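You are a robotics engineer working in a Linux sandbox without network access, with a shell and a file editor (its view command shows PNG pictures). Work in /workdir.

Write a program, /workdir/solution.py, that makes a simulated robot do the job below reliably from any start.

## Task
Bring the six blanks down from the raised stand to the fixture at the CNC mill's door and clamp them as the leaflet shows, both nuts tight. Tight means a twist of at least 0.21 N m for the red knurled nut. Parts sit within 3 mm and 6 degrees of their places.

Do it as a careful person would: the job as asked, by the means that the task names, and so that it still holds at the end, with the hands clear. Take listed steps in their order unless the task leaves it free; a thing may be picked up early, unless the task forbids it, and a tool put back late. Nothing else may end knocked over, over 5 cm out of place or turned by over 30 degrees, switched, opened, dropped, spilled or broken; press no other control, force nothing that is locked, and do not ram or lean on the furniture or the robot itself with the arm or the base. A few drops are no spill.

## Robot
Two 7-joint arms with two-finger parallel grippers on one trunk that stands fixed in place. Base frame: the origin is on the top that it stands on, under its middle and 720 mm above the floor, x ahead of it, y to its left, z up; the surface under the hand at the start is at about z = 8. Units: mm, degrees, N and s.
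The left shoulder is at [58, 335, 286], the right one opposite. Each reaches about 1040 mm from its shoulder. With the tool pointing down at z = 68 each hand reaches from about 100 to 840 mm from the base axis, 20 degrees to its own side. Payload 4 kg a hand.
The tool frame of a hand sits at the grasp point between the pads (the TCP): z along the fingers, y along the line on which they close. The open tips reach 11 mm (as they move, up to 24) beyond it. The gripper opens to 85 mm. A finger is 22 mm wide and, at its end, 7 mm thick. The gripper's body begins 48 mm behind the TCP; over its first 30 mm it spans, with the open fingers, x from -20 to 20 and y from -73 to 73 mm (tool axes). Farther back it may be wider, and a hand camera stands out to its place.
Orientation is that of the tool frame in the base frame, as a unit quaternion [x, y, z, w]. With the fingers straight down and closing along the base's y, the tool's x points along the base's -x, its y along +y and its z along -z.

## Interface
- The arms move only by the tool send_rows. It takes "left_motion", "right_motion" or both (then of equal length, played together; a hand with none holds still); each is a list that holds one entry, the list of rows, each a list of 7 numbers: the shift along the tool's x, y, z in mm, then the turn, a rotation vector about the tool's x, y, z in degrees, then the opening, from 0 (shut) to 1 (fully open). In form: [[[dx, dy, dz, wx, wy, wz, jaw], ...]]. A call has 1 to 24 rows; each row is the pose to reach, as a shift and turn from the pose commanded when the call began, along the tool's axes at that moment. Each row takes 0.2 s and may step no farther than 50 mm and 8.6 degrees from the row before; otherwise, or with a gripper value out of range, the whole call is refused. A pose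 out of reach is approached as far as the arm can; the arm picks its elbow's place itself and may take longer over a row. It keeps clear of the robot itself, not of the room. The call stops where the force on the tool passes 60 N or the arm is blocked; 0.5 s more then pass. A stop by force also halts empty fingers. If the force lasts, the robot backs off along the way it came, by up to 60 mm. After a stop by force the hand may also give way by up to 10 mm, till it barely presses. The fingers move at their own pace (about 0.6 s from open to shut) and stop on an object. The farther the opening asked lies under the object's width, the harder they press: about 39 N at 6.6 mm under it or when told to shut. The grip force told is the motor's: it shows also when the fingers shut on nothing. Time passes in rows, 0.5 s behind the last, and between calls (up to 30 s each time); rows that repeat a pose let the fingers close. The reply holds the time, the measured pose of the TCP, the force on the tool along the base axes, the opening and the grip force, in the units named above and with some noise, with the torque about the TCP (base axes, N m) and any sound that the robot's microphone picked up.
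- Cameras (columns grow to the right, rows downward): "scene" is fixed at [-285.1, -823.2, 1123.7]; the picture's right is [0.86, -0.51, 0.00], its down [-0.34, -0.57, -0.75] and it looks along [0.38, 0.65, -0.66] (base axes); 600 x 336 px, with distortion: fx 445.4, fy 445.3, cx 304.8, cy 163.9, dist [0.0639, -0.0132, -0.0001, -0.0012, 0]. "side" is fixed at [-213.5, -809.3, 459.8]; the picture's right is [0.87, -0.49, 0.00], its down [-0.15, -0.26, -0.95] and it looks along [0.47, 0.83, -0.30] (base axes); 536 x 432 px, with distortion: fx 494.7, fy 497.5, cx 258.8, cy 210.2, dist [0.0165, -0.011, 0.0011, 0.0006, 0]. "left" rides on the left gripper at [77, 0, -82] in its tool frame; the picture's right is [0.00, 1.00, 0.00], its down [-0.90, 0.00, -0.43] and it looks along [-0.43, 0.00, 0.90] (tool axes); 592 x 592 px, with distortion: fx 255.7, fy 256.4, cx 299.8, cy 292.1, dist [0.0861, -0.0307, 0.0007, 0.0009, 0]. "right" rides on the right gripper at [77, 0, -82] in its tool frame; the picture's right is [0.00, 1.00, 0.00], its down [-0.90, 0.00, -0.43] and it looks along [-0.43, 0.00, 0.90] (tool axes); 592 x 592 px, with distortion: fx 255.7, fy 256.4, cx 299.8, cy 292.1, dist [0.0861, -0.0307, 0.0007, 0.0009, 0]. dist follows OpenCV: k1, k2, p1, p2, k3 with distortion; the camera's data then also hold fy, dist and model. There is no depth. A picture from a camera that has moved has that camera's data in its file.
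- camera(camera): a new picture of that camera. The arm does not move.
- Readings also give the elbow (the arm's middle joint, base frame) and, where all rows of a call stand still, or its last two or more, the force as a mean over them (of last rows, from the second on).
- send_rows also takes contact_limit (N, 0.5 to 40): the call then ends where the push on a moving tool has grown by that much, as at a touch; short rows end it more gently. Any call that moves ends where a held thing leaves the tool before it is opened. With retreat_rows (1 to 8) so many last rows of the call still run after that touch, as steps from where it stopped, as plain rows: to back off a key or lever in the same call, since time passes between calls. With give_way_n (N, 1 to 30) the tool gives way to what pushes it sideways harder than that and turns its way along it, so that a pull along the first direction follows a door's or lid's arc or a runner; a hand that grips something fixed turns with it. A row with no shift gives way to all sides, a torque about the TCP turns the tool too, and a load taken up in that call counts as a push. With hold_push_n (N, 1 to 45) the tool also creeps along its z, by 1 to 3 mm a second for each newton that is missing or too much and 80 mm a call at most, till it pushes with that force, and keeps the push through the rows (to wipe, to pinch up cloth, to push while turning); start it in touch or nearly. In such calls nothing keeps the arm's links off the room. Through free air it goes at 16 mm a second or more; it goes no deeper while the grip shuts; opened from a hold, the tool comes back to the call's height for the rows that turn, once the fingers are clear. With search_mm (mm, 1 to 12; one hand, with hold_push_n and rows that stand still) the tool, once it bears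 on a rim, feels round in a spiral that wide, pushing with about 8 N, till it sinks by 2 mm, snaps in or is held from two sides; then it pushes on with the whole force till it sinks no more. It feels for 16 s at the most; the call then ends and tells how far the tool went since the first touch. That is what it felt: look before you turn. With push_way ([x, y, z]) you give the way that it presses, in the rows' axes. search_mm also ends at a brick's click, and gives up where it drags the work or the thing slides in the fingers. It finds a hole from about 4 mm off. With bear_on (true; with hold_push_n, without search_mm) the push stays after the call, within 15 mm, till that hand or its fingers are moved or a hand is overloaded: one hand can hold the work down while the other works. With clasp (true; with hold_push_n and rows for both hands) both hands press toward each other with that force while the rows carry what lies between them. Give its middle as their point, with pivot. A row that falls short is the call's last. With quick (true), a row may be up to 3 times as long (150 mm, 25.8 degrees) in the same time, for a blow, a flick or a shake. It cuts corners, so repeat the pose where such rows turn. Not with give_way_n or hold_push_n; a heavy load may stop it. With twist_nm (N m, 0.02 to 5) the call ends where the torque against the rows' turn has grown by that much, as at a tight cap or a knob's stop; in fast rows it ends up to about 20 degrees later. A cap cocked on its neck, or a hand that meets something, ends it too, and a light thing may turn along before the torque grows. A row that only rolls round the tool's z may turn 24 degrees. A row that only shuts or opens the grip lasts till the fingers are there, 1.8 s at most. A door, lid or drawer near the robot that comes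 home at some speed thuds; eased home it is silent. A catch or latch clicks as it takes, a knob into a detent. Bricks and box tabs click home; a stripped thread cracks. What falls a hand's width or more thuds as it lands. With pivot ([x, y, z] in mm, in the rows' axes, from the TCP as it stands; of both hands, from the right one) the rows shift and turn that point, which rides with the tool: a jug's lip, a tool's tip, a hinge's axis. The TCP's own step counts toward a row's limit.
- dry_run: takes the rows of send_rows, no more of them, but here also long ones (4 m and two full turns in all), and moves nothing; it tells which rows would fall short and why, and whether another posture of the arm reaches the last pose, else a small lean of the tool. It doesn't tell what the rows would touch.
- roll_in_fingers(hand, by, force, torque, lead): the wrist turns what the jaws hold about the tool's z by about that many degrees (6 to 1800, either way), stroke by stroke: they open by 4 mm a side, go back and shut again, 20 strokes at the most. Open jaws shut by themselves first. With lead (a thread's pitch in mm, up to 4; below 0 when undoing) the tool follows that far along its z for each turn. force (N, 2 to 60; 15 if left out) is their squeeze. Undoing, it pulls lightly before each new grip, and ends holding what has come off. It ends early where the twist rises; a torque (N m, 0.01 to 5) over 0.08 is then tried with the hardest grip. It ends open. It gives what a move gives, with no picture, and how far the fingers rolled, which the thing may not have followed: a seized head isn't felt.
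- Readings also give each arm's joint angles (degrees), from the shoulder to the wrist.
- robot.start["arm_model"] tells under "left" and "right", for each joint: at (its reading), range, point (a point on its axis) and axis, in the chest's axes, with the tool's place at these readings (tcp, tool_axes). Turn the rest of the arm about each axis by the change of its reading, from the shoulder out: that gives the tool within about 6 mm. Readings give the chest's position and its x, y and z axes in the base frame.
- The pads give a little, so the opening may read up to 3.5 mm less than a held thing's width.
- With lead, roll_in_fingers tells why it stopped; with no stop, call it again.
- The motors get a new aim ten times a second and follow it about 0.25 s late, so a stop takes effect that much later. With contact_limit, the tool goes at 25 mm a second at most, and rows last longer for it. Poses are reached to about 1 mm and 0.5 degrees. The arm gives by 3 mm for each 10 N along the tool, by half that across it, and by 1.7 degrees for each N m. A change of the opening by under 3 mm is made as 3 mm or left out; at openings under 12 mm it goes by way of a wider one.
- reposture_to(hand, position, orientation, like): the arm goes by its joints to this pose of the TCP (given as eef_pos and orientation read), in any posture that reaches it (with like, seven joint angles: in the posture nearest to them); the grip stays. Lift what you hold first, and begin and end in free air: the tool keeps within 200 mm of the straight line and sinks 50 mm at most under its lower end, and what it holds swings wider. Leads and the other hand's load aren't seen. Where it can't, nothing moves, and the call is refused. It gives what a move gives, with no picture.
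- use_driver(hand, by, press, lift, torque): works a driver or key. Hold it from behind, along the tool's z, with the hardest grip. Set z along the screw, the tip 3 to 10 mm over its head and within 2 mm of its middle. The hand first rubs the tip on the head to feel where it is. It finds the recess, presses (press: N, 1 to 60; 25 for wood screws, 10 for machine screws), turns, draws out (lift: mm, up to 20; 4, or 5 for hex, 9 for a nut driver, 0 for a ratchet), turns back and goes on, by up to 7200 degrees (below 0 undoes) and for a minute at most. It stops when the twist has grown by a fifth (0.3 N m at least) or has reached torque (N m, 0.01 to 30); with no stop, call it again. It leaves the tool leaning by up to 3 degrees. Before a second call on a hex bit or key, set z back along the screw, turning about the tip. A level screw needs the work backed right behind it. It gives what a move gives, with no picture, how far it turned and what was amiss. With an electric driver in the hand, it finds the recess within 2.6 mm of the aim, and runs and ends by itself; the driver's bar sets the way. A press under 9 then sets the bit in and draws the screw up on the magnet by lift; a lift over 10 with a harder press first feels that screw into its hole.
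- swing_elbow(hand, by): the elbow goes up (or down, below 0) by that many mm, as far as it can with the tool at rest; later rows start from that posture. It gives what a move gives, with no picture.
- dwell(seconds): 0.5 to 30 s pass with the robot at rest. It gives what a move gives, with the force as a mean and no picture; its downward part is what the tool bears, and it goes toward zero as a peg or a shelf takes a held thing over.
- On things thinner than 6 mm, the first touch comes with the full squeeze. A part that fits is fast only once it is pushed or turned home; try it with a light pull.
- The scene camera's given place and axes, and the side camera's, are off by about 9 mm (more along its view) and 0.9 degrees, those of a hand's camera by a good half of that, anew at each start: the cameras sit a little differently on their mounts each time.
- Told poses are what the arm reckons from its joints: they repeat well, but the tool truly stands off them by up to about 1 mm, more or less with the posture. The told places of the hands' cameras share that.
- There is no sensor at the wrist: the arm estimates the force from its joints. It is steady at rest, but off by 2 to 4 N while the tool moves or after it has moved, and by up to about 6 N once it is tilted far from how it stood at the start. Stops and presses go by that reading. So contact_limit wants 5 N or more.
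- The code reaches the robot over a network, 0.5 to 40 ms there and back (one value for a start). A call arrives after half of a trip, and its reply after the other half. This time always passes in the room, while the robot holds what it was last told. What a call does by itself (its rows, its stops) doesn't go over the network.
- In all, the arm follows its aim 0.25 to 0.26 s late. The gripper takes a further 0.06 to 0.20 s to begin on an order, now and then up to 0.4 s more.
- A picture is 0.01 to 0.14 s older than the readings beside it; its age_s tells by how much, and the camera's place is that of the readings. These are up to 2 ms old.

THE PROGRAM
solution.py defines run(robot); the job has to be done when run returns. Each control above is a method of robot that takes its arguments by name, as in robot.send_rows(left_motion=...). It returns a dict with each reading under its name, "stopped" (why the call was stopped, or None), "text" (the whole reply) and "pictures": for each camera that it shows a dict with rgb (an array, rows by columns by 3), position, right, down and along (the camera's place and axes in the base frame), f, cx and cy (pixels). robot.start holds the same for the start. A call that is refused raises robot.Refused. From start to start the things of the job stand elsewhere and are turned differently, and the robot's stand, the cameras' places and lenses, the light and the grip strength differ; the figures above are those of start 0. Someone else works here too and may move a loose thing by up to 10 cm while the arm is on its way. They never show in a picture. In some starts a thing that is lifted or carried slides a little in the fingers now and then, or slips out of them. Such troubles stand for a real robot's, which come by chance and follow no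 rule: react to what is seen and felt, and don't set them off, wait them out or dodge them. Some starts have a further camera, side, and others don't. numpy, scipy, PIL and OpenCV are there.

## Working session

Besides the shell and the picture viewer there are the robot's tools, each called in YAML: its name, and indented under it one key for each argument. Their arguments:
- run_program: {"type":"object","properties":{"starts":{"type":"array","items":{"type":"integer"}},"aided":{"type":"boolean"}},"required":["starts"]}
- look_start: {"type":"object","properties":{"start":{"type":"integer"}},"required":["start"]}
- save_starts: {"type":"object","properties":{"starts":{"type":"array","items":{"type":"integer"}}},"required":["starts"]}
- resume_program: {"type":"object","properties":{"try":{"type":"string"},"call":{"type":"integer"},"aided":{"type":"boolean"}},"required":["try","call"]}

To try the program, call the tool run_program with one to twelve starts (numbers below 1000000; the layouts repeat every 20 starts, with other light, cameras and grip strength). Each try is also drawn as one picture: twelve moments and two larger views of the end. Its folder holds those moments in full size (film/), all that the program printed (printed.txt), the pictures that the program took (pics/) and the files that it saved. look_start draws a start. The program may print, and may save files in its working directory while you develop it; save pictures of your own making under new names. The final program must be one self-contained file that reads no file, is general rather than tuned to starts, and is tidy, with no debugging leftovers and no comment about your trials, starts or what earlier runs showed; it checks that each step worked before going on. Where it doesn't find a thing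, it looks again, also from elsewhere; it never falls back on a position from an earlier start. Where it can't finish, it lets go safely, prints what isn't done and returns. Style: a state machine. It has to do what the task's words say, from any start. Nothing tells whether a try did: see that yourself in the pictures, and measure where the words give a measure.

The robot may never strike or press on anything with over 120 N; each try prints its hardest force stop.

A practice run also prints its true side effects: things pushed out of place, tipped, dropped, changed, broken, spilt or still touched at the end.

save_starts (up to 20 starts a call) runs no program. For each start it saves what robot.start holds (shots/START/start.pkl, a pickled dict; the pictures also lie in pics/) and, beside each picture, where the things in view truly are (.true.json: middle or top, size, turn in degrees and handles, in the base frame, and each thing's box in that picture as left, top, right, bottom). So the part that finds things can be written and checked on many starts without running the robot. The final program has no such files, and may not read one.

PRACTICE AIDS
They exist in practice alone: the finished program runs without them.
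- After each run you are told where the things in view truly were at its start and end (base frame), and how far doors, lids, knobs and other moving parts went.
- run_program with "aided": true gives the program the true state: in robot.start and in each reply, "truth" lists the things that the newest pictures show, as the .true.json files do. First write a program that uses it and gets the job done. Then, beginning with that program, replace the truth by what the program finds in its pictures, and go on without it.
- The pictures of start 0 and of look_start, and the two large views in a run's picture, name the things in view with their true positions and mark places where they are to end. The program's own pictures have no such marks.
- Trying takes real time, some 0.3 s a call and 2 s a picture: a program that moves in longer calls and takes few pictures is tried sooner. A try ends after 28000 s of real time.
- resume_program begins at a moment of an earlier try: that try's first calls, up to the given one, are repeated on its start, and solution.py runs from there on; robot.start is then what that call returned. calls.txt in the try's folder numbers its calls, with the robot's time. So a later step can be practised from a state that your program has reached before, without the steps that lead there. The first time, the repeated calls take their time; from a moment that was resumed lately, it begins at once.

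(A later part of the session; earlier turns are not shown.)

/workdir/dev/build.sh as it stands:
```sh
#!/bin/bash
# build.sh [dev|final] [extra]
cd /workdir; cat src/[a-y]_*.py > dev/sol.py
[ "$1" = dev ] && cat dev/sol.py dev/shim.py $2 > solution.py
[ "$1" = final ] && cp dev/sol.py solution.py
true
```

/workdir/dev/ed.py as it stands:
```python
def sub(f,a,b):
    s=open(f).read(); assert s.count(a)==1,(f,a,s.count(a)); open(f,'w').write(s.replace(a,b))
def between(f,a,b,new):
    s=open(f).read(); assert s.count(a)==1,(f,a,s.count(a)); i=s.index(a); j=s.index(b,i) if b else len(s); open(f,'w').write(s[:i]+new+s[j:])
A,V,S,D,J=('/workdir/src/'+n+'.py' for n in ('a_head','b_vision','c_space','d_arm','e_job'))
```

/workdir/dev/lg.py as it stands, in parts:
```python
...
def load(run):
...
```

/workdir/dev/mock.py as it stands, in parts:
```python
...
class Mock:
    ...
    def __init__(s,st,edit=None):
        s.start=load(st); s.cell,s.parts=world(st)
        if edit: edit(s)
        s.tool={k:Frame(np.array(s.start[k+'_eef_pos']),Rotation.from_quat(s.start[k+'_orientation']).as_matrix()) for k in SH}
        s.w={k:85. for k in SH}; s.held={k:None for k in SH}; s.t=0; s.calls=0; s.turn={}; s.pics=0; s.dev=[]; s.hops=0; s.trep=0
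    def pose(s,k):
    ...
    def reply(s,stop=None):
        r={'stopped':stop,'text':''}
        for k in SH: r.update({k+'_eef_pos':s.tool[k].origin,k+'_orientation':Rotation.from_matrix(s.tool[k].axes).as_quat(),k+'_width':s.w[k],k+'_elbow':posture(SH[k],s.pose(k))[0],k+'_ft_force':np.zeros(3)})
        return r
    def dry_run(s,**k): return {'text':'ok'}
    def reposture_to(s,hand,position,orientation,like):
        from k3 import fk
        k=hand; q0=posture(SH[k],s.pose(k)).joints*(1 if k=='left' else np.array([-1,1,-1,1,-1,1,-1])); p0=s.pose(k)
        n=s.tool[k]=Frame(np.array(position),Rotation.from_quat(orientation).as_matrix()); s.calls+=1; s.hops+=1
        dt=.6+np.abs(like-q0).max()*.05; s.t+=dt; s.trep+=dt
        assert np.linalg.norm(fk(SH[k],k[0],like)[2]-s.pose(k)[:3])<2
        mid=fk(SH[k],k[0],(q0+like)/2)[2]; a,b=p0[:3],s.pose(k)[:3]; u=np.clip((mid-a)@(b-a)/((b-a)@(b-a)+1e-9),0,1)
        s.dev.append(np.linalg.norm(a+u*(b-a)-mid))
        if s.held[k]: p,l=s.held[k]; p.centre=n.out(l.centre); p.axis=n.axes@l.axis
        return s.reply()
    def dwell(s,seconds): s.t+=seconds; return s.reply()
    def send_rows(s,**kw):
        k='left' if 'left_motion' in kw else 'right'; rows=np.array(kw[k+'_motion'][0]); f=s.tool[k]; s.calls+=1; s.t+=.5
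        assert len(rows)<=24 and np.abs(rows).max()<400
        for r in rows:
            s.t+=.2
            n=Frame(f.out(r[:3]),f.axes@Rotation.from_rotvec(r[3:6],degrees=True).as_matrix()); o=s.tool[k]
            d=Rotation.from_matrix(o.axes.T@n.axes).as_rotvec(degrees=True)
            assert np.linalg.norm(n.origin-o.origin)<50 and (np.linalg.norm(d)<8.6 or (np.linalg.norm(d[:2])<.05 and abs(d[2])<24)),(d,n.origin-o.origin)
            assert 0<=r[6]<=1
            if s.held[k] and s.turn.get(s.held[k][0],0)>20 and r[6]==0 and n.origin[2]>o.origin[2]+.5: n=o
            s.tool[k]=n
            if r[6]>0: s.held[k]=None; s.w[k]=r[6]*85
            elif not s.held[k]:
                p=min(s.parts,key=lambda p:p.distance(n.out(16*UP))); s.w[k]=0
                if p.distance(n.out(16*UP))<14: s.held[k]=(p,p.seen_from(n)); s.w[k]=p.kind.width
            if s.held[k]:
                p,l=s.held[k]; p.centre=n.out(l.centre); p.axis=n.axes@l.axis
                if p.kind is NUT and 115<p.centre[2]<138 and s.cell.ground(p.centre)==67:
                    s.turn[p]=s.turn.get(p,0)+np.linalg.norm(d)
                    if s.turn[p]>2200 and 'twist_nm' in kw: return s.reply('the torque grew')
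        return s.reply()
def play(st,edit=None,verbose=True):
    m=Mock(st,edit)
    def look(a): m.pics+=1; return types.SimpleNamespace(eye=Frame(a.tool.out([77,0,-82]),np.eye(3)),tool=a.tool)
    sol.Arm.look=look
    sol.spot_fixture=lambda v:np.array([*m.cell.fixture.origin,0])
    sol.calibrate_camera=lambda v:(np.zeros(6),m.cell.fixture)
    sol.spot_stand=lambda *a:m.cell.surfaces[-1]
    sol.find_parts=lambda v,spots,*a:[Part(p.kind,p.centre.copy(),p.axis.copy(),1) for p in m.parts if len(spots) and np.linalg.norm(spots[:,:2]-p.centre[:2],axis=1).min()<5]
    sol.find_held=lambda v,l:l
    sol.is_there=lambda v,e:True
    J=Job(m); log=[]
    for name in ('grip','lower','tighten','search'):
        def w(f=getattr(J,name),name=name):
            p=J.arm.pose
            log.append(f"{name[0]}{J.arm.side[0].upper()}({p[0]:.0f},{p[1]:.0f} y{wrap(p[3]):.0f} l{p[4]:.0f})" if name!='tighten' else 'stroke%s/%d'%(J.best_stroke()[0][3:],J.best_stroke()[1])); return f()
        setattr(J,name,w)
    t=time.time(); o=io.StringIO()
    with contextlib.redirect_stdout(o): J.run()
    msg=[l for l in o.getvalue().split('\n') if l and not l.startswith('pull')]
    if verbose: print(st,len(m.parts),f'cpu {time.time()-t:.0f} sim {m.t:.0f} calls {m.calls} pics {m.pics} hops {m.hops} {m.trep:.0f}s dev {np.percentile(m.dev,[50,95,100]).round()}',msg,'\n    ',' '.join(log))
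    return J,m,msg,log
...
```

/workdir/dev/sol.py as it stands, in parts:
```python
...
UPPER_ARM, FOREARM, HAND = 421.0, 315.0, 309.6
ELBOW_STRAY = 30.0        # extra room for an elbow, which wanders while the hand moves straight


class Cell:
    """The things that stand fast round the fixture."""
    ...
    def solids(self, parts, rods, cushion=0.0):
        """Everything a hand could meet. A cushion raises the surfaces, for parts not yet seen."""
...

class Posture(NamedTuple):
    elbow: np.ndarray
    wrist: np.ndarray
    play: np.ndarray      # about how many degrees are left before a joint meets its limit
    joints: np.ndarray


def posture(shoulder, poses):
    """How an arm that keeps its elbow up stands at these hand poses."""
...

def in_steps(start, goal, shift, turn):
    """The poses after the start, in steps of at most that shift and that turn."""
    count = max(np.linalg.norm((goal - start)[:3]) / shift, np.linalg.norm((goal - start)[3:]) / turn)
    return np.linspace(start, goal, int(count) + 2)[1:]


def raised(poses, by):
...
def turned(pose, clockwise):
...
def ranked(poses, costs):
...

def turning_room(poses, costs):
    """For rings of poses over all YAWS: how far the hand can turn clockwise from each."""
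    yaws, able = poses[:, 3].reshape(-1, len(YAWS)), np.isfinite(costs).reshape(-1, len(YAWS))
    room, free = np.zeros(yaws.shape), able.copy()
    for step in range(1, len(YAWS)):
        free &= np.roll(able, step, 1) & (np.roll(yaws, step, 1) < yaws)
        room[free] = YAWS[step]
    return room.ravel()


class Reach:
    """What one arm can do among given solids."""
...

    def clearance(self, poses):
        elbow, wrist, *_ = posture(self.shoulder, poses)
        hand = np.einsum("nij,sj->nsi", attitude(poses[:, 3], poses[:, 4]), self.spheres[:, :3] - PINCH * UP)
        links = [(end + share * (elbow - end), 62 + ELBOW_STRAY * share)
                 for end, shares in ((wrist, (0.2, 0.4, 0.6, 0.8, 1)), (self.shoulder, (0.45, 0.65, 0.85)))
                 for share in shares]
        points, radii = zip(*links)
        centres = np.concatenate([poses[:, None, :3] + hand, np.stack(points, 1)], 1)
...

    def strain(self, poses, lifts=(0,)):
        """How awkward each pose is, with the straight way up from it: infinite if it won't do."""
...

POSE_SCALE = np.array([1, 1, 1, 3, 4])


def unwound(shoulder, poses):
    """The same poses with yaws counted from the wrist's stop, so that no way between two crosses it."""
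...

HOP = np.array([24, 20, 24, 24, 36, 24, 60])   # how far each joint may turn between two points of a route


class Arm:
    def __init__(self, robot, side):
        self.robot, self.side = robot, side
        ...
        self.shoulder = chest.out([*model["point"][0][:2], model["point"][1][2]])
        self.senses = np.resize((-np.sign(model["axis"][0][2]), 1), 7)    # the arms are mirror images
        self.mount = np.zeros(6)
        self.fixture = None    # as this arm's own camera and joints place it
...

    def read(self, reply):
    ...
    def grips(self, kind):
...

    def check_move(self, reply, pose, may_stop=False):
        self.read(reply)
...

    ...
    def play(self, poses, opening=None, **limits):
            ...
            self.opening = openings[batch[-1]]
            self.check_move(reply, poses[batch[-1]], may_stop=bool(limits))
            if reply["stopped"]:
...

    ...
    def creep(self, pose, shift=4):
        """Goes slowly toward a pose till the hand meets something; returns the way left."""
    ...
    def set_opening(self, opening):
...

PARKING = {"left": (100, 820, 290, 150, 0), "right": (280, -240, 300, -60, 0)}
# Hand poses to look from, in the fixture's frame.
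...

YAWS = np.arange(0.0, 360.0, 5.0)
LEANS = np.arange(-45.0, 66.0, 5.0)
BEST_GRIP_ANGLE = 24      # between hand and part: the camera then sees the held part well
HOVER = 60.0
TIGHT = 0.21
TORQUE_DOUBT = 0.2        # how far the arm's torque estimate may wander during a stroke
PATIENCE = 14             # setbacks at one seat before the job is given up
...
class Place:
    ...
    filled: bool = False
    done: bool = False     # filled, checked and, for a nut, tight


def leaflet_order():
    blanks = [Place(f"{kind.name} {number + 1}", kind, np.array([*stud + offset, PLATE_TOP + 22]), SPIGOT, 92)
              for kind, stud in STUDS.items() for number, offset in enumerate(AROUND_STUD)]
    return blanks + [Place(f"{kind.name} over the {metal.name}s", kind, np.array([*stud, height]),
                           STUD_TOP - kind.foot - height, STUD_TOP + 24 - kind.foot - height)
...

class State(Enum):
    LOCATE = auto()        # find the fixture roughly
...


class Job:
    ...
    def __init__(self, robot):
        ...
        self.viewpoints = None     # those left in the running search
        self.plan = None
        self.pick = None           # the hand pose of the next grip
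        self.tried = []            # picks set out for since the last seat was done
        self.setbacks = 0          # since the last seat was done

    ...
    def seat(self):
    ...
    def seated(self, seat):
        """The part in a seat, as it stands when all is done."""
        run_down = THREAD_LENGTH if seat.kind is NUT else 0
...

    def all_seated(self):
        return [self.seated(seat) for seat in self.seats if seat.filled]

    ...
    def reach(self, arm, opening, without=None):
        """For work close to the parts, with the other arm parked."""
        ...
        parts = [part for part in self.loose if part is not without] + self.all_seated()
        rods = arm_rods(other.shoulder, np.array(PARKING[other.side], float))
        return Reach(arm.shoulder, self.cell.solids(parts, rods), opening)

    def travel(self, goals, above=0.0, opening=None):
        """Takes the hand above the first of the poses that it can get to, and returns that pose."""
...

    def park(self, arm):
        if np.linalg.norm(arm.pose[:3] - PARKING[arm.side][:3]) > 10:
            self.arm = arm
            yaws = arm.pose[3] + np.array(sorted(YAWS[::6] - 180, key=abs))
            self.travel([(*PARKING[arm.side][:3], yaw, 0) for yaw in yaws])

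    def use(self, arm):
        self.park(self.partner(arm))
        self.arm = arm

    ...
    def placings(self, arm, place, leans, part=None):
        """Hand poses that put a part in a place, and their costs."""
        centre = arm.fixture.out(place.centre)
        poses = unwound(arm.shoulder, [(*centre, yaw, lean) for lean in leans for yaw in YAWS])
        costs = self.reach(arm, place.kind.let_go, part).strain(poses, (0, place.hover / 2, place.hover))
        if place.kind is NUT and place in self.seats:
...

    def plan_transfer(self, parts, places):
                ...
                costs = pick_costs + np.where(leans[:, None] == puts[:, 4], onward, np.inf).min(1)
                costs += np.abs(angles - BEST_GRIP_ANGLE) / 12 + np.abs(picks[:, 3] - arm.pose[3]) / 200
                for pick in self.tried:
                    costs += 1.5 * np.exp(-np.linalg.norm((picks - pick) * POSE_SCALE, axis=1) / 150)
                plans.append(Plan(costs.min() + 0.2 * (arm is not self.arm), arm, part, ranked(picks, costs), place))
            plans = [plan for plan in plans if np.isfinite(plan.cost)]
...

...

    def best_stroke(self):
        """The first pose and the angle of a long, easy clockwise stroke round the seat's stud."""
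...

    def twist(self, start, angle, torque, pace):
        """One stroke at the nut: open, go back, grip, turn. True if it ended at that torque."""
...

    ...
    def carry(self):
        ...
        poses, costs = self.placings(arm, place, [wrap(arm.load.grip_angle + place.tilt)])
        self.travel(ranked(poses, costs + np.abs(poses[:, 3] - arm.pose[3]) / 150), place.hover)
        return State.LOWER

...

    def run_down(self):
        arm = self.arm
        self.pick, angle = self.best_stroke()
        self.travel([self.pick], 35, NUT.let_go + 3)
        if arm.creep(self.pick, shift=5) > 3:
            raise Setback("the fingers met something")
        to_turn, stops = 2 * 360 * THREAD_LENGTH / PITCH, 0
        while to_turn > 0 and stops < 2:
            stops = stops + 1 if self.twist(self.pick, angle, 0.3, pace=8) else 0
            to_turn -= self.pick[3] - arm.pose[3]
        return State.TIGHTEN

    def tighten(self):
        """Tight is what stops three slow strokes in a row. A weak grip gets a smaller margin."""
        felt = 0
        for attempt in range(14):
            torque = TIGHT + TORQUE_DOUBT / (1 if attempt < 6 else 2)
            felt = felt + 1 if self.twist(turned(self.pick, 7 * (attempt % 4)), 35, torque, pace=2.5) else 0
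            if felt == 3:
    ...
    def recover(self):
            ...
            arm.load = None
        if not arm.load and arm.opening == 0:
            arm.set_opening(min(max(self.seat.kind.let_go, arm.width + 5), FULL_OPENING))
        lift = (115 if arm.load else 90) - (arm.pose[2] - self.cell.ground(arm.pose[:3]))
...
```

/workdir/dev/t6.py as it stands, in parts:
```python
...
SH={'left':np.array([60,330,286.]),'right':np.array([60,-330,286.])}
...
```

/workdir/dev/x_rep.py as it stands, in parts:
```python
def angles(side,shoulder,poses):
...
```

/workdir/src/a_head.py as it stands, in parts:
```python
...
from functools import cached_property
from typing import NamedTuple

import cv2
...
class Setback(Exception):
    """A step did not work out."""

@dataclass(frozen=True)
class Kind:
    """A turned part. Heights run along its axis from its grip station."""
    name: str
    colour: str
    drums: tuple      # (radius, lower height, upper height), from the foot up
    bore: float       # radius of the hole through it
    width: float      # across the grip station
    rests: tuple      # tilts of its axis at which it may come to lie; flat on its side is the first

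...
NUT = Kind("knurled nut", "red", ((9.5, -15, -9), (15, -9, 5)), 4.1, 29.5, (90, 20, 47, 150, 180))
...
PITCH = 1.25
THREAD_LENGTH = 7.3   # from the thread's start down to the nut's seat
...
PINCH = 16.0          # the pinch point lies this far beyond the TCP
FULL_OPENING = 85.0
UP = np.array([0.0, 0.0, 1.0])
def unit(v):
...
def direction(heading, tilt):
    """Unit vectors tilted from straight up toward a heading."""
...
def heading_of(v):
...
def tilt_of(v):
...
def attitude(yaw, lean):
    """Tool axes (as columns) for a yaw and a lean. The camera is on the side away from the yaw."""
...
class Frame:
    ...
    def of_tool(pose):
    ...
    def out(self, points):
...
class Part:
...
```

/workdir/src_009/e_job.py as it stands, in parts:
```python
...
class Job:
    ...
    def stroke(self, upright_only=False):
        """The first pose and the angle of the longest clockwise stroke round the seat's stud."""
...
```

View /workdir/v/room.png

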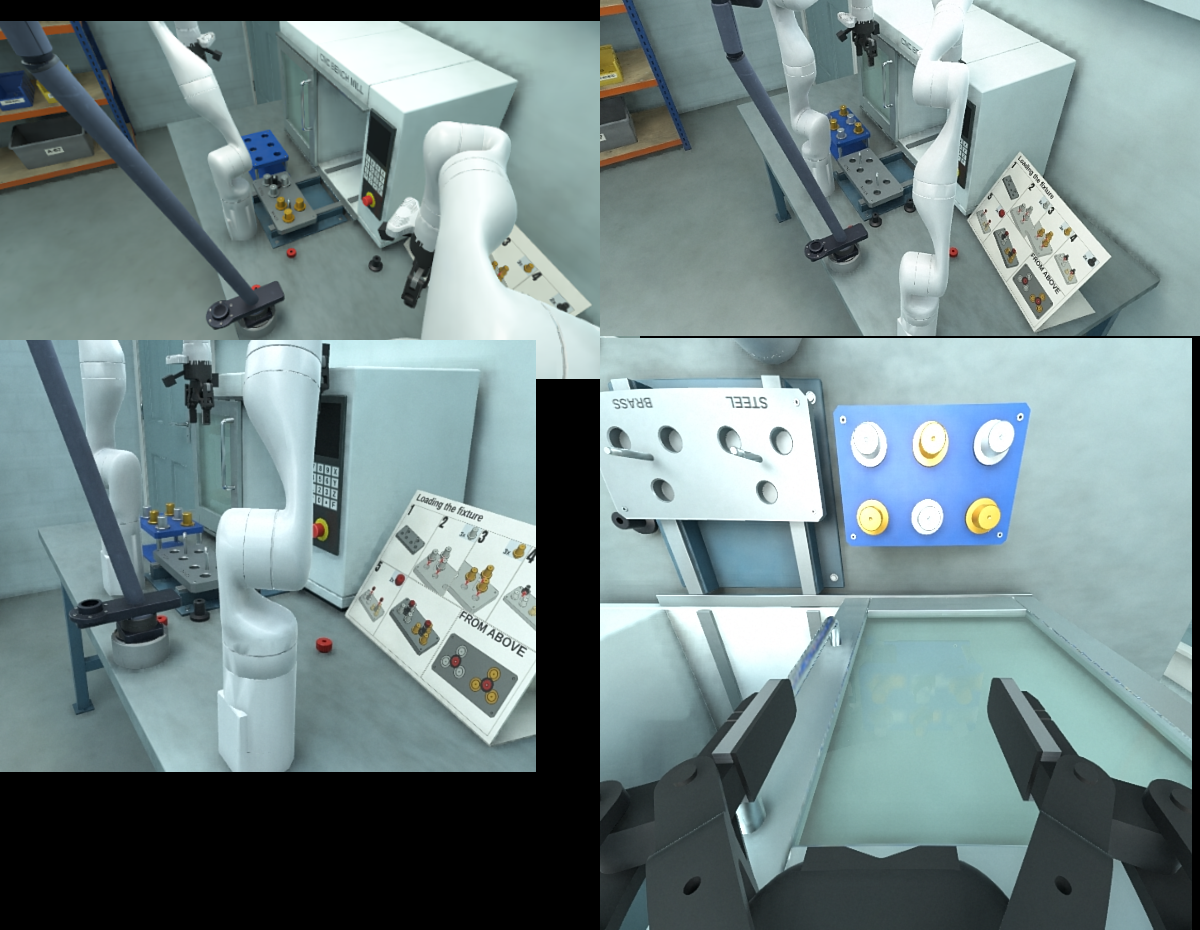

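```bash
cd /workdir/dev; cat > e13.py <<'EOF'
from ed import *
sub(J,'PARKING = {"left": (100, 820, 290, 150, 0), "right": (280, -240, 300, -60, 0)}','PARKING = {"left": (-240, 800, 290), "right": (280, -240, 300)}')
sub(J,'np.array(PARKING[other.side], float))','np.array([*PARKING[other.side], 0.0, 0.0]))')
between(J,'    def park(self','    def use(self','''    def park(self, arm):
        if np.linalg.norm(arm.pose[:3] - PARKING[arm.side]) > 10:
            self.arm = arm
            poses = rings(arm.shoulder, PARKING[arm.side], [0])
            costs = self.reach(arm, FULL_OPENING).strain(poses)
            self.travel(ranked(poses, 5 * costs + self.detour(arm, poses)))

''')
sub(S,'def turning_room(','''def rings(shoulder, point, leans):
    """Hand poses at one point: for each lean, a ring of them over all YAWS."""
    return unwound(shoulder, [(*point, yaw, lean) for lean in leans for yaw in YAWS])


def turning_room(''')
sub(S,'"""For rings of poses over all YAWS: how','"""For rings of poses: how')
sub(J,'YAWS = np.arange(0.0, 360.0, 5.0)\n','')
sub(S,'POSE_SCALE = np.array([1, 1, 1, 3, 4])\n\n\n','')
sub(S,'while the hand moves straight\n','while the hand moves straight\nPOSE_SCALE = np.array([1, 1, 1, 3, 4])    # makes the degrees of a pose comparable with its millimetres\nYAWS = np.arange(0.0, 360.0, 5.0)\n')
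sub(J,'''        centre = arm.fixture.out(place.centre)
        poses = unwound(arm.shoulder, [(*centre, yaw, lean) for lean in leans for yaw in YAWS])
''','''        poses = rings(arm.shoulder, arm.fixture.out(place.centre), leans)
''')
sub(J,'''    def travel(self''','''    def detour(self, arm, poses):
        """A cost for poses that take a long turn to get to, or that are like one already tried."""
        costs = np.abs(poses[:, 3] - arm.pose[3]) / 180
        for pose in self.tried:
            costs += 1.5 * np.exp(-np.linalg.norm((poses - pose) * POSE_SCALE, axis=1) / 150)
        return costs

    def travel(self''')
between(J,'                costs += np.abs(angles - BEST_GRIP_ANGLE)','                plans.append','''                costs += np.abs(angles - BEST_GRIP_ANGLE) / 12 + self.detour(arm, picks)
''')
sub(J,'0.2 * (arm is not self.arm)','0.5 * (arm is not self.arm)')
sub(J,'self.travel(ranked(poses, costs + np.abs(poses[:, 3] - arm.pose[3]) / 150), place.hover)','self.tried.append(self.travel(ranked(poses, costs + self.detour(arm, poses)), place.hover))')
sub(J,'# picks set out for since','# hand poses set out for since')
between(J,'    def best_stroke','    def twist','''    def best_stroke(self, arm):
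        """A long, easy clockwise stroke round the seat's stud, with the hand as upright as may be."""
        poses = rings(arm.shoulder, arm.fixture.out(self.seat.home), np.arange(0, 31, 5))
        costs = self.reach(arm, NUT.opening).strain(poses)
        room = turning_room(poses, np.where(costs < costs.min() + 0.5, costs, np.inf))
        merits = (np.minimum(room, LONGEST_STROKE) + room / 100) * (1 - poses[:, 4] / 50)
        best = merits.argmax()
        angle = min(room[best], LONGEST_STROKE)
        return Stroke(merits[best], arm, turned(poses[best], (room[best] - angle) / 2), angle)

''')
sub(J,'class State(Enum)','''@dataclass
class Stroke:
    merit: float
    arm: Arm
    start: np.ndarray
    angle: float


class State(Enum)''')
sub(J,'TIGHT = 0.21\n','LONGEST_STROKE = 150.0\nTIGHT = 0.21\n')
sub(J,'''and, for a nut, tight
''','''and, for a nut, tight

    @property
    def home(self):
        """Where the part is in the end: a nut is run down from where it is put."""
        return self.centre - THREAD_LENGTH * UP * (self.kind is NUT)
''')
between(J,'        """The part in a seat, as it','    def all_seated','''        return Part(seat.kind, self.arm.fixture.out(seat.home), UP)

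''')
between(J,'    def run_down','    def tighten','''    def run_down(self):
        self.stroke = stroke = max(map(self.best_stroke, self.arms), key=lambda stroke: stroke.merit)
        if stroke.angle < 25:
            raise Setback("no room to turn the nut")
        self.use(stroke.arm)
        self.travel([stroke.start], 35, NUT.let_go + 3)
        if self.arm.creep(stroke.start, shift=5) > 3:
            raise Setback("the fingers met something")
        to_turn, stops = 2 * 360 * THREAD_LENGTH / PITCH, 0
        while to_turn > 0 and stops < 2:
            stops = stops + 1 if self.twist(stroke.start, stroke.angle, 0.3, pace=8) else 0
            to_turn -= stroke.start[3] - self.arm.pose[3]
        return State.TIGHTEN

''')
sub(J,'''        felt = 0
        for attempt in range(14):
''','''        felt, angle = 0, min(self.stroke.angle, 35)
        for attempt in range(14):
            start = turned(self.stroke.start, min(7 * (attempt % 4), self.stroke.angle - angle))
''')
sub(J,'self.twist(turned(self.pick, 7 * (attempt % 4)), 35, torque','self.twist(start, angle, torque')
sub(J,'        self.plan = None\n','        self.plan = None\n        self.stroke = None\n')
sub('mock.py',"'stroke%s/%d'%(J.best_stroke()[0][3:],J.best_stroke()[1])","'stroke%s%s/%d'%(J.arm.side[0],J.stroke.start[3:],J.stroke.angle)")
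sub('mock.py','def play(st','''_route=Reach.route; RL=[]
def route(R,a,b,seed):
    t=time.time(); o=_route(R,a,b,seed); RL.append((R,a,b,time.time()-t,o))
    if time.time()-t>1.5 or o is None: print('route',a.round(),b.round(),'%.1fs'%(time.time()-t),None if o is None else len(o),file=sys.stderr)
    return o
Reach.route=route
def play(st''')
EOF
python3 e13.py && bash build.sh && (python3 mock.py 0 11 & python3 mock.py 4 12; wait)
```

```text
0 10 cpu 128 sim 752 calls 390 pics 51 hops 145 249s dev [ 4.  9. 13.] ['APPROACH: no clear way for the left hand', 'The fixture is loaded and both nuts are tight.'] 
     gR(204,457 y-90 l25) lR(195,285 y-80 l25) gL(276,525 y120 l25) lL(249,316 y75 l25) gL(204,593 y100 l25) lL(195,347 y55 l25) gL(276,593 y160 l25) lL(195,153 y-130 l25) gL(276,457 y100 l25) lL(249,184 y55 l25) gL(204,525 y100 l25) lL(195,215 y35 l25) gR(287,87 y-80 l25) lR(213,316 y-60 l25) gR(152,88 y-60 l25) lR(213,184 y-60 l25) gR(65,89 y10 l25) lR(213,316 y-35 l25) stroker[265.   0.]/150 gR(299,-152 y-70 l20) lR(213,184 y-70 l20) strokel[210.   0.]/150
11 10 cpu 98 sim 757 calls 394 pics 51 hops 149 254s dev [ 4.  9. 13.] ['APPROACH: no clear way for the left hand', 'The fixture is loaded and both nuts are tight.'] 
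     gR(204,457 y-90 l25) lR(195,285 y-80 l25) gL(276,525 y120 l25) lL(249,316 y75 l25) gL(204,593 y100 l25) lL(195,347 y55 l25) gL(276,593 y160 l25) lL(195,153 y-130 l25) gL(276,457 y100 l25) lL(249,184 y55 l25) gL(204,525 y100 l25) lL(195,215 y35 l25) gL(156,-83 y40 l25) lL(213,316 y55 l25) gL(184,32 y40 l25) lL(213,184 y35 l25) gR(25,163 y-30 l25) lR(213,316 y-35 l25) stroker[265.   0.]/150 gR(214,-115 y-30 l20) lR(213,184 y-30 l20) strokel[210.   0.]/150
4 10 cpu 129 sim 750 calls 387 pics 51 hops 142 247s dev [ 4. 11. 14.] ['APPROACH: no clear way for the left hand', 'The fixture is loaded and both nuts are tight.'] 
     gR(204,457 y-90 l25) lR(195,285 y-80 l25) gL(276,525 y120 l25) lL(249,316 y75 l25) gL(204,593 y100 l25) lL(195,347 y55 l25) gL(276,593 y160 l25) lL(195,153 y-130 l25) gL(276,457 y100 l25) lL(249,184 y55 l25) gL(204,525 y100 l25) lL(195,215 y35 l25) gL(165,-106 y40 l25) lL(213,316 y55 l25) gR(220,62 y-60 l25) lR(213,184 y-60 l25) gR(156,39 y-40 l25) lR(213,316 y-40 l25) stroker[265.   0.]/150 gR(167,-20 y-40 l25) lR(213,184 y-45 l25) strokel[210.   0.]/150
12 10 cpu 97 sim 753 calls 389 pics 51 hops 144 249s dev [ 3.  9. 14.] ['APPROACH: no clear way for the left hand', 'The fixture is loaded and both nuts are tight.'] 
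     gR(204,457 y-90 l25) lR(195,285 y-80 l25) gL(276,525 y120 l25) lL(249,316 y75 l25) gL(204,593 y100 l25) lL(195,347 y55 l25) gL(276,593 y160 l25) lL(195,153 y-130 l25) gL(276,457 y100 l25) lL(249,184 y55 l25) gL(204,525 y100 l25) lL(195,215 y35 l25) gR(287,-134 y-60 l25) lR(213,316 y-60 l25) gR(131,85 y-60 l25) lR(213,184 y-60 l25) gR(190,27 y-40 l25) lR(213,316 y-40 l25) stroker[265.   0.]/150 gR(189,-45 y-40 l25) lR(213,184 y-45 l25) strokel[210.   0.]/150route [144.  92. 166. 230.  25.] [-240.  800.  290.  230.    0.] 5.4s None
route [144.  92. 166. 230.  25.] [-240.  800.  290.  230.    0.] 5.4s None
route [144.  92. 166. 230.  25.] [-240.  800.  290.  225.    0.] 5.2s None
route [144.  92. 166. 230.  25.] [-240.  800.  290.  225.    0.] 5.4s None
route [144.  92. 166. 230.  25.] [-240.  800.  290.  235.    0.] 5.6s None
route [144.  92. 166. 230.  25.] [-240.  800.  290.  235.    0.] 5.3s None
route [144.  92. 166. 230.  25.] [-240.  800.  290.  220.    0.] 5.5s None
route [144.  92. 166. 230.  25.] [-240.  800.  290.  220.    0.] 5.6s None
route [144.  92. 166. 230.  25.] [-240.  800.  290.  240.    0.] 5.3s None
route [144.  92. 166. 230.  25.] [-240.  800.  290.  240.    0.] 5.4s None
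route [144.  92. 166. 230.  25.] [-240.  800.  290.  215.    0.] 5.3s None
route [144.  92. 166. 230.  25.] [-240.  800.  290.  215.    0.] 5.5s None
route [144.  92. 166. 230.  25.] [-240.  800.  290.  245.    0.] 5.5s None
route [144.  92. 166. 230.  25.] [-240.  800.  290.  245.    0.] 5.3s None
route [144.  92. 166. 230.  25.] [-240.  800.  290.  210.    0.] 5.3s None
route [144.  92. 166. 230.  25.] [-240.  800.  290.  210.    0.] 5.6s None
route [144.  92. 166. 230.  25.] [-240.  800.  290.  250.    0.] 5.6s None
route [144.  92. 166. 230.  25.] [-240.  800.  290.  250.    0.] 5.6s None
route [144.  92. 166. 230.  25.] [-240.  800.  290.  205.    0.] 5.3s None
route [144.  92. 166. 230.  25.] [-240.  800.  290.  205.    0.] 5.3s None
route [-240.  800.  290.  150.    0.] [213. 184. 163. 210.   0.] 2.1s 3
route [-240.  800.  290.  150.    0.] [213. 184. 163. 210.   0.] 1.9s 3
route [135. 165. 208. 194.   0.] [-240.  800.  290.  195.    0.] 5.0s None
route [135. 165. 208. 194.   0.] [-240.  800.  290.  195.    0.] 5.0s None
route [135. 165. 208. 194.   0.] [-240.  800.  290.  190.    0.] 4.8s None
route [135. 165. 208. 194.   0.] [-240.  800.  290.  190.    0.] 4.8s None
route [135. 165. 208. 194.   0.] [-240.  800.  290.  200.    0.] 4.8s None
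route [135. 165. 208. 194.   0.] [-240.  800.  290.  200.    0.] 4.9s None
route [135. 165. 208. 194.   0.] [-240.  800.  290.  185.    0.] 5.0s None
route [135. 165. 208. 194.   0.] [-240.  800.  290.  185.    0.] 5.0s None
route [135. 165. 208. 194.   0.] [-240.  800.  290.  205.    0.] 4.9s None
route [135. 165. 208. 194.   0.] [-240.  800.  290.  205.    0.] 5.2s None
route [135. 165. 208. 194.   0.] [-240.  800.  290.  180.    0.] 5.2s None
route [135. 165. 208. 194.   0.] [-240.  800.  290.  180.    0.] 5.2s None
route [135. 165. 208. 194.   0.] [-240.  800.  290.  210.    0.] 4.2s None
route [135. 165. 208. 194.   0.] [-240.  800.  290.  210.    0.] 4.3s None
route [135. 165. 208. 194.   0.] [-240.  800.  290.  175.    0.] 4.4s None
route [135. 165. 208. 194.   0.] [-240.  800.  290.  175.    0.] 4.5s None
route [135. 165. 208. 194.   0.] [-240.  800.  290.  215.    0.] 3.9s None
route [135. 165. 208. 194.   0.] [-240.  800.  290.  215.    0.] 4.1s None
route [135. 165. 208. 194.   0.] [-240.  800.  290.  170.    0.] 4.2s None
route [135. 165. 208. 194.   0.] [-240.  800.  290.  170.    0.] 4.1s None
route [144.  92. 166. 230.  25.] [-240.  800.  290.  230.    0.] 4.7s None
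route [144.  92. 166. 230.  25.] [-240.  800.  290.  230.    0.] 4.3s None
route [144.  92. 166. 230.  25.] [-240.  800.  290.  225.    0.] 4.1s None
route [144.  92. 166. 230.  25.] [-240.  800.  290.  225.    0.] 4.3s None
route [144.  92. 166. 230.  25.] [-240.  800.  290.  235.    0.] 4.1s None
route [144.  92. 166. 230.  25.] [-240.  800.  290.  235.    0.] 3.9s None
route [144.  92. 166. 230.  25.] [-240.  800.  290.  220.    0.] 3.5s None
route [144.  92. 166. 230.  25.] [-240.  800.  290.  220.    0.] 3.4s None
route [144.  92. 166. 230.  25.] [-240.  800.  290.  240.    0.] 3.5s None
route [144.  92. 166. 230.  25.] [-240.  800.  290.  240.    0.] 3.5s None
route [144.  92. 166. 230.  25.] [-240.  800.  290.  215.    0.] 4.7s None
route [144.  92. 166. 230.  25.] [-240.  800.  290.  215.    0.] 4.0s None
route [144.  92. 166. 230.  25.] [-240.  800.  290.  245.    0.] 4.2s None
route [144.  92. 166. 230.  25.] [-240.  800.  290.  245.    0.] 4.0s None
route [144.  92. 166. 230.  25.] [-240.  800.  290.  210.    0.] 4.0s None
route [144.  92. 166. 230.  25.] [-240.  800.  290.  210.    0.] 3.9s None
route [144.  92. 166. 230.  25.] [-240.  800.  290.  250.    0.] 3.8s None
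route [144.  92. 166. 230.  25.] [-240.  800.  290.  250.    0.] 4.0s None
route [144.  92. 166. 230.  25.] [-240.  800.  290.  205.    0.] 3.8s None
route [144.  92. 166. 230.  25.] [-240.  800.  290.  205.    0.] 3.9s None
route [-240.  800.  290.  150.    0.] [213. 184. 163. 210.   0.] 1.8s 3
route [-240.  800.  290.  150.    0.] [213. 184. 163. 210.   0.] 1.7s 3
route [135. 165. 208. 194.   0.] [-240.  800.  290.  195.    0.] 4.1s None
route [135. 165. 208. 194.   0.] [-240.  800.  290.  195.    0.] 4.2s None
route [135. 165. 208. 194.   0.] [-240.  800.  290.  190.    0.] 3.8s None
route [135. 165. 208. 194.   0.] [-240.  800.  290.  190.    0.] 3.7s None
route [135. 165. 208. 194.   0.] [-240.  800.  290.  200.    0.] 3.8s None
route [135. 165. 208. 194.   0.] [-240.  800.  290.  200.    0.] 4.1s None
route [135. 165. 208. 194.   0.] [-240.  800.  290.  185.    0.] 3.8s None
route [135. 165. 208. 194.   0.] [-240.  800.  290.  185.    0.] 4.1s None
route [135. 165. 208. 194.   0.] [-240.  800.  290.  205.    0.] 3.8s None
route [135. 165. 208. 194.   0.] [-240.  800.  290.  205.    0.] 3.7s None
route [135. 165. 208. 194.   0.] [-240.  800.  290.  180.    0.] 4.0s None
route [135. 165. 208. 194.   0.] [-240.  800.  290.  180.    0.] 3.9s None
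route [135. 165. 208. 194.   0.] [-240.  800.  290.  210.    0.] 3.6s None
route [135. 165. 208. 194.   0.] [-240.  800.  290.  210.    0.] 3.6s None
route [135. 165. 208. 194.   0.] [-240.  800.  290.  175.    0.] 3.2s None
route [135. 165. 208. 194.   0.] [-240.  800.  290.  175.    0.] 3.0s None
route [135. 165. 208. 194.   0.] [-240.  800.  290.  215.    0.] 3.3s None
route [135. 165. 208. 194.   0.] [-240.  800.  290.  215.    0.] 3.0s None
route [135. 165. 208. 194.   0.] [-240.  800.  290.  170.    0.] 3.4s None
route [135. 165. 208. 194.   0.] [-240.  800.  290.  170.    0.] 3.2s None
```

```bash
cd /workdir/dev; cat > e14.py <<'EOF'
from ed import *
sub(A,'from typing import NamedTuple\n','')
between(S,'class Posture(','def in_steps(','''def joints_for(shoulder, poses):
    """The joint angles of an arm that keeps its elbow straight up, so that its third joint rests."""
    axes = attitude(poses[..., 3], poses[..., 4])
    wrist = poses[..., :3] - (PINCH + HAND) * axes[..., 2] - shoulder
    span, swing = np.linalg.norm(wrist, axis=-1), heading_of(wrist)
    rise = np.arccos(np.clip((span ** 2 + UPPER_ARM ** 2 - FOREARM ** 2) / (2 * span * UPPER_ARM), 0, 1))
    upper = tilt_of(unit(wrist)) - np.degrees(rise)
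    lower = tilt_of(unit(wrist - UPPER_ARM * direction(swing, upper)))
    forearm = np.stack([direction(swing, lower + 90), direction(swing + 90, 90), direction(swing, lower)], -2)
    hand = forearm @ axes
    twist, pitch, roll = heading_of(hand[..., 2]), tilt_of(hand[..., 2]), -heading_of(hand[..., 2, :])
    return np.stack([swing, upper, lower - upper, twist, pitch, roll], -1)


def skeleton(shoulder, joints):
    """Elbow, wrist and tool axes at these joint angles."""
    swing, upper, bend, twist, pitch, roll = joints.T
    elbow = shoulder + UPPER_ARM * direction(swing, upper)
    forearm = Rotation.from_euler("ZY", np.stack([swing, upper + bend], -1), degrees=True)
    hand = Rotation.from_euler("ZYZ", np.stack([twist, pitch, roll + 180], -1), degrees=True)
    return elbow, elbow + forearm.apply(FOREARM * UP), (forearm * hand).as_matrix()


def arm_rods(shoulder, pose):
    """Rods that wrap a whole arm, for the other one to keep clear of."""
    elbow, wrist, axes = skeleton(shoulder, joints_for(shoulder, pose))
    flange, tips = wrist + np.outer((130, HAND + 25), axes[:, 2])
    return [(shoulder, elbow, 80), (elbow, wrist, 70), (wrist, flange, 70), (flange, tips, 105)]


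def unwound(shoulder, poses):
    """The same poses with yaws counted from the wrist's stop, so that no way between two crosses it."""
    poses = np.array(poses, float)
    stop = joints_for(shoulder, poses)[..., 0]
    poses[..., 3] = stop + (poses[..., 3] - stop) % 360
    return poses


''')
between(S,'    def clearance(self',None,'''    def gaps(self, joints):
        """For each posture, how far each sphere of hand and arm is from the solids."""
        elbow, wrist, axes = skeleton(self.shoulder, joints)
        hand = wrist[:, None] + np.einsum("nij,sj->nsi", axes, self.spheres[:, :3] + HAND * UP)
        links = [(end + share * (elbow - end), 62 + ELBOW_STRAY * share)
                 for end, shares in ((wrist, (0.2, 0.4, 0.6, 0.8, 1)), (self.shoulder, (0.45, 0.65, 0.85)))
                 for share in shares]
        points, radii = zip(*links)
        centres = np.concatenate([hand, np.stack(points, 1)], 1)
        return self.solids.gap(centres) - np.append(self.spheres[:, 3], radii)

    def strain(self, poses, lifts=(0,)):
        """How awkward each pose is, with the straight way up from it: infinite if it won't do."""
        column = joints_for(self.shoulder, np.stack([raised(poses, lift) for lift in lifts]))
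        play = np.minimum(column - JOINT_RANGES[:, 0], (JOINT_RANGES[:, 1] - column) * (1, 1, 2, 1, 1, 1))
        wrist_radius = np.sin(np.radians(column[..., 1:3].cumsum(-1))) @ (UPPER_ARM, FOREARM)
        play = np.minimum(play.min(-1), (wrist_radius - 70) / 3).min(0)
        strain = np.where(play > 0, np.exp(-np.abs(play) / 8), np.inf)
        for level in column:
            able = np.isfinite(strain)
            if able.any():
                gap = self.gaps(level[able]).min(1)
                strain[able] += np.where(gap > 0, np.exp(-np.abs(gap) / 8) * 2 / len(lifts), np.inf)
        return strain

    def route(self, start, goal, seed):
        """Postures that lead clear from start to goal, or None: a roadmap, checked as it is needed."""
        fixed = [(*end[:2], max(end[2], z), *end[3:]) for z in (0, 140, 205, 260) for end in (start, goal)]
        fixed = joints_for(self.shoulder, np.array(fixed))
        ends, high_ends = fixed[:2], fixed[-2:]
        dice = np.random.default_rng(seed)
        shares = dice.uniform(-0.3, 1.3, 300).clip(0, 1)
        between = np.column_stack([shares, 1 - shares]) @ high_ends + dice.normal(0, 60 / LEVERS, (300, 6))
        nodes = np.concatenate([ends, np.concatenate([fixed[2:], between]).clip(*JOINT_RANGES.T)])
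        end_gaps = self.gaps(ends)

        def passable(joints):
            away = cdist(joints * LEVERS, ends * LEVERS)[..., None]
            return (self.gaps(joints) > np.minimum((end_gaps - 2 + 0.08 * away).min(1), 18)).all(1)

        nodes = nodes[passable(nodes)]
        lengths = cdist(nodes * LEVERS, nodes * LEVERS) + 30
        for _ in range(400):
            before = dijkstra(lengths, indices=1, return_predecessors=True)[1]
            path = [0]
            while path[-1] != 1 and before[path[-1]] >= 0:
                path.append(before[path[-1]])
            if path[-1] != 1:
                break
            blocked = [(a, b) for a, b in itertools.pairwise(path)
                       if not passable(np.linspace(nodes[a], nodes[b], int(lengths[a, b] / 10))).all()]
            if not blocked:
                return nodes[path]
            for a, b in blocked:
                lengths[a, b] = lengths[b, a] = np.inf
        return None
''')
sub(S,'ELBOW_STRAY = 30.0','''JOINT_RANGES = np.array([(-140, 140), (-60, 110), (22, 143), (-100, 100), (12, 112), (-173, 173)], float)
LEVERS = np.array([5, 6, 7, 4, 5.5, 2])   # about how far a degree of each joint moves the hand
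ELBOW_STRAY = 30.0''')
sub(D,'''HOP = np.array([24, 20, 24, 24, 36, 24, 60])   # how far each joint may turn between two points of a route
''','''HOP = np.array([45, 30, 35, 45, 35, 130])    # the most that each joint turns in one call
''')
sub(D,'''        self.senses = np.resize((-np.sign(model["axis"][0][2]), 1), 7)    # the arms are mirror images
''','''        sense = np.sign(model["axis"][0][2])    # the two arms are mirror images
        self.senses = np.array([sense, 1, 1, -sense, 1, -sense])
''')
between(D,'    def check_move','    def play(','''    def check_move(self, reply, aim, may_stop=False):
        self.read(reply)
        if self.load and not self.grips(self.load.kind):
            raise Setback(f"the {self.load.kind.name} slipped")
        marks = 50 * np.eye(3)
        miss = np.linalg.norm(aim.out(marks) - self.tool.out(marks), axis=1).max()
        if not may_stop and (reply["stopped"] or miss > 8):
            raise Setback(f"the {self.side} hand did not get to its aim")

    def take_posture(self, joints):
        _, wrist, axes = skeleton(self.shoulder, joints)
        aim = Frame(wrist + HAND * axes[:, 2], axes)
        reply = self.robot.reposture_to(hand=self.side, position=aim.origin.tolist(),
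                                        orientation=Rotation.from_matrix(axes).as_quat().tolist(),
                                        like=np.insert(joints * self.senses, 2, 0).tolist())
        self.check_move(reply, aim)

    def follow(self, route):
        """Long ways are gone by the joints, because on straight ones the elbow strays."""
        for here, there in itertools.pairwise(route):
            for joints in np.linspace(here, there, int(np.abs((there - here) / HOP).max()) + 2)[1:]:
                self.take_posture(joints)

    def level(self):
        """Brings the line of the fingers level again after a route was broken off."""
        if abs(self.tool.axes[2, 1]) > 0.07:
            self.take_posture(joints_for(self.shoulder, self.pose).clip(*JOINT_RANGES.T))

''')
sub(D,'self.check_move(reply, poses[batch[-1]],','self.check_move(reply, Frame.of_tool(poses[batch[-1]]),')
sub(J,'''        if not arm.load and arm.opening == 0:
            arm.set_opening(min(max''','''        arm.level()
        if not arm.load and arm.opening == 0:
            arm.set_opening(min(max''')
sub(J,'(np.minimum(room, LONGEST_STROKE) + room / 100) * (1 - poses[:, 4] / 50)','(np.minimum(room, LONGEST_STROKE) + room / 100) * (1 - poses[:, 4] / 50) + 5 * (arm is self.arm)')
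between('mock.py','    def reposture_to','    def dwell','''    def reposture_to(s,hand,position,orientation,like):
        from k3 import fk
        k=hand; sg=np.array([-1,1,1,1,1,1] if k=='left' else [1,1,1,-1,1,-1]); like=np.array(like)
        q0=s.q[k] if s.q.get(k) is not None else np.insert(joints_for(SH[k],s.pose(k))*sg,2,0); p0=s.pose(k); s.q[k]=like
        n=s.tool[k]=Frame(np.array(position),Rotation.from_quat(orientation).as_matrix()); s.calls+=1; s.hops+=1
        dt=.6+np.abs(like-q0).max()*.05; s.t+=dt; s.trep+=dt
        assert np.linalg.norm(fk(SH[k],k[0],like)[2]-s.pose(k)[:3])<2 and np.abs(fk(SH[k],k[0],like)[3].as_matrix()-n.axes).max()<.01
        mid=fk(SH[k],k[0],(q0+like)/2)[2]; a,b=p0[:3],s.pose(k)[:3]; u=np.clip((mid-a)@(b-a)/((b-a)@(b-a)+1e-9),0,1)
        s.dev.append(np.linalg.norm(a+u*(b-a)-mid)); assert mid[2]>min(a[2],b[2])-40
        if s.held[k]: p,l=s.held[k]; p.centre=n.out(l.centre); p.axis=n.axes@l.axis
        return s.reply()
''')
sub('mock.py',"k+'_elbow':posture(SH[k],s.pose(k))[0],","")
sub('mock.py',"s.dev=[];","s.dev=[]; s.q={};")
sub('mock.py',"f=s.tool[k]; s.calls+=1;","f=s.tool[k]; s.q[k]=None; s.calls+=1;")
EOF
python3 e14.py && bash build.sh && (python3 mock.py 0 11 9 & python3 mock.py 5 8 6; wait) 2>&1 | cut -c1-700 | head -50
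```

```text
route [276. 643. 182. 160.  25.] [195. 203. 181. 250.  25.] 8.5s None
route [276. 593. 182. 160.  25.] [195. 153. 181. 230.  25.] 9.0s None
route [276. 643. 182. 160.  25.] [195. 203. 181. 245.  25.] 8.6s None
route [276. 593. 182. 160.  25.] [195. 153. 181. 235.  25.] 8.5s None
route [276. 643. 182. 160.  25.] [195. 203. 181. 255.  25.] 8.2s None
route [276. 593. 182. 160.  25.] [195. 153. 181. 225.  25.] 8.3s 4
route [276. 643. 182. 160.  25.] [195. 203. 181. 260.  25.] 8.2s None
route [138.  96. 166. 225.  25.] [-240.  800.  290.  225.    0.] 9.7s None
route [276. 643. 182. 160.  25.] [195. 203. 181. 240.  25.] 8.4s None
route [138.  96. 166. 225.  25.] [-240.  800.  290.  220.    0.] 11.0s None
route [276. 643. 182. 160.  25.] [195. 203. 181. 265.  25.] 9.5s None
route [276. 643. 182. 160.  25.] [195. 203. 181. 235.  25.] 10.4s None
route [138.  96. 166. 225.  25.] [-240.  800.  290.  230.    0.] 12.6s None
route [276. 643. 182. 160.  25.] [195. 203. 181. 270.  25.] 10.2s None
route [138.  96. 166. 225.  25.] [-240.  800.  290.  215.    0.] 13.0s None
route [276. 643. 182. 160.  25.] [195. 203. 181. 275.  25.] 10.4s None
route [138.  96. 166. 225.  25.] [-240.  800.  290.  235.    0.] 12.8s None
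route [276. 643. 182. 160.  25.] [195. 203. 181. 280.  25.] 10.6s None
route [138.  96. 166. 225.  25.] [-240.  800.  290.  210.    0.] 12.3s None
route [276. 643. 215. 160.  25.] [195. 203. 181. 250.  25.] 7.7s 4
route [138.  96. 166. 225.  25.] [-240.  800.  290.  240.    0.] 12.2s None
route [270. 309. 185. 300.  17.] [-240.  800.  290.  300.    0.] 10.4s None
route [138.  96. 166. 225.  25.] [-240.  800.  290.  205.    0.] 13.2s None
route [270. 309. 185. 300.  17.] [-240.  800.  290.  305.    0.] 9.9s None
route [138.  96. 166. 225.  25.] [-240.  800.  290.  245.    0.] 13.1s None
route [270. 309. 185. 300.  17.] [-240.  800.  290.  295.    0.] 10.8s None
route [270. 309. 185. 300.  17.] [-240.  800.  290.  310.    0.] 10.3s None
route [138.  96. 166. 225.  25.] [-240.  800.  290.  200.    0.] 12.9s None
route [270. 309. 185. 300.  17.] [-240.  800.  290.  290.    0.] 10.3s None
route [138.  96. 166. 225.  25.] [276. 457. 182. 100.  25.] 10.0s 4
route [270. 309. 185. 300.  17.] [-240.  800.  290.  315.    0.] 8.3s None
route [231. 261. 166.  35.  17.] [-240.  800.  290.  150.    0.] 4.1s 3
route [270. 309. 185. 300.  17.] [-240.  800.  290.  285.    0.] 9.0s None
route [270. 309. 185. 300.  17.] [-240.  800.  290.  320.    0.] 8.4s None
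route [270. 309. 185. 300.  17.] [-240.  800.  290.  280.    0.] 9.5s None
route [276. 593. 182. 160.  25.] [195. 153. 181. 230.  25.] 10.4s None
route [270. 309. 185. 300.  17.] [-240.  800.  290.  325.    0.] 8.7s None
route [270. 309. 185. 300.  17.] [-240.  800.  290.  300.    0.] 5.1s 4
route [276. 593. 182. 160.  25.] [195. 153. 181. 235.  25.] 9.6s None
route [276. 593. 182. 160.  25.] [195. 153. 181. 225.  25.] 8.7s 4
route [138.  96. 166. 225.  25.] [-240.  800.  290.  225.    0.] 12.3s None
route [276. 693. 182. 170.  25.] [195. 253. 181. 275.  25.] 9.5s None
route [138.  96. 166. 225.  25.] [-240.  800.  290.  220.    0.] 11.7s None
route [276. 693. 182. 170.  25.] [195. 253. 181. 270.  25.] 9.8s None
route [276. 693. 182. 170.  25.] [195. 253. 181. 280.  25.] 9.5s None
route [138.  96. 166. 225.  25.] [-240.  800.  290.  230.    0.] 11.4s None
route [276. 693. 182. 170.  25.] [195. 253. 181. 265.  25.] 9.7s None
route [138.  96. 166. 225.  25.] [-240.  800.  290.  215.    0.] 11.3s None
route [276. 693. 182. 170.  25.] [195. 253. 181. 285.  25.] 9.6s None
route [138.  96. 166. 225.  25.] [-240.  800.  290.  235.    0.] 12.2s None
```

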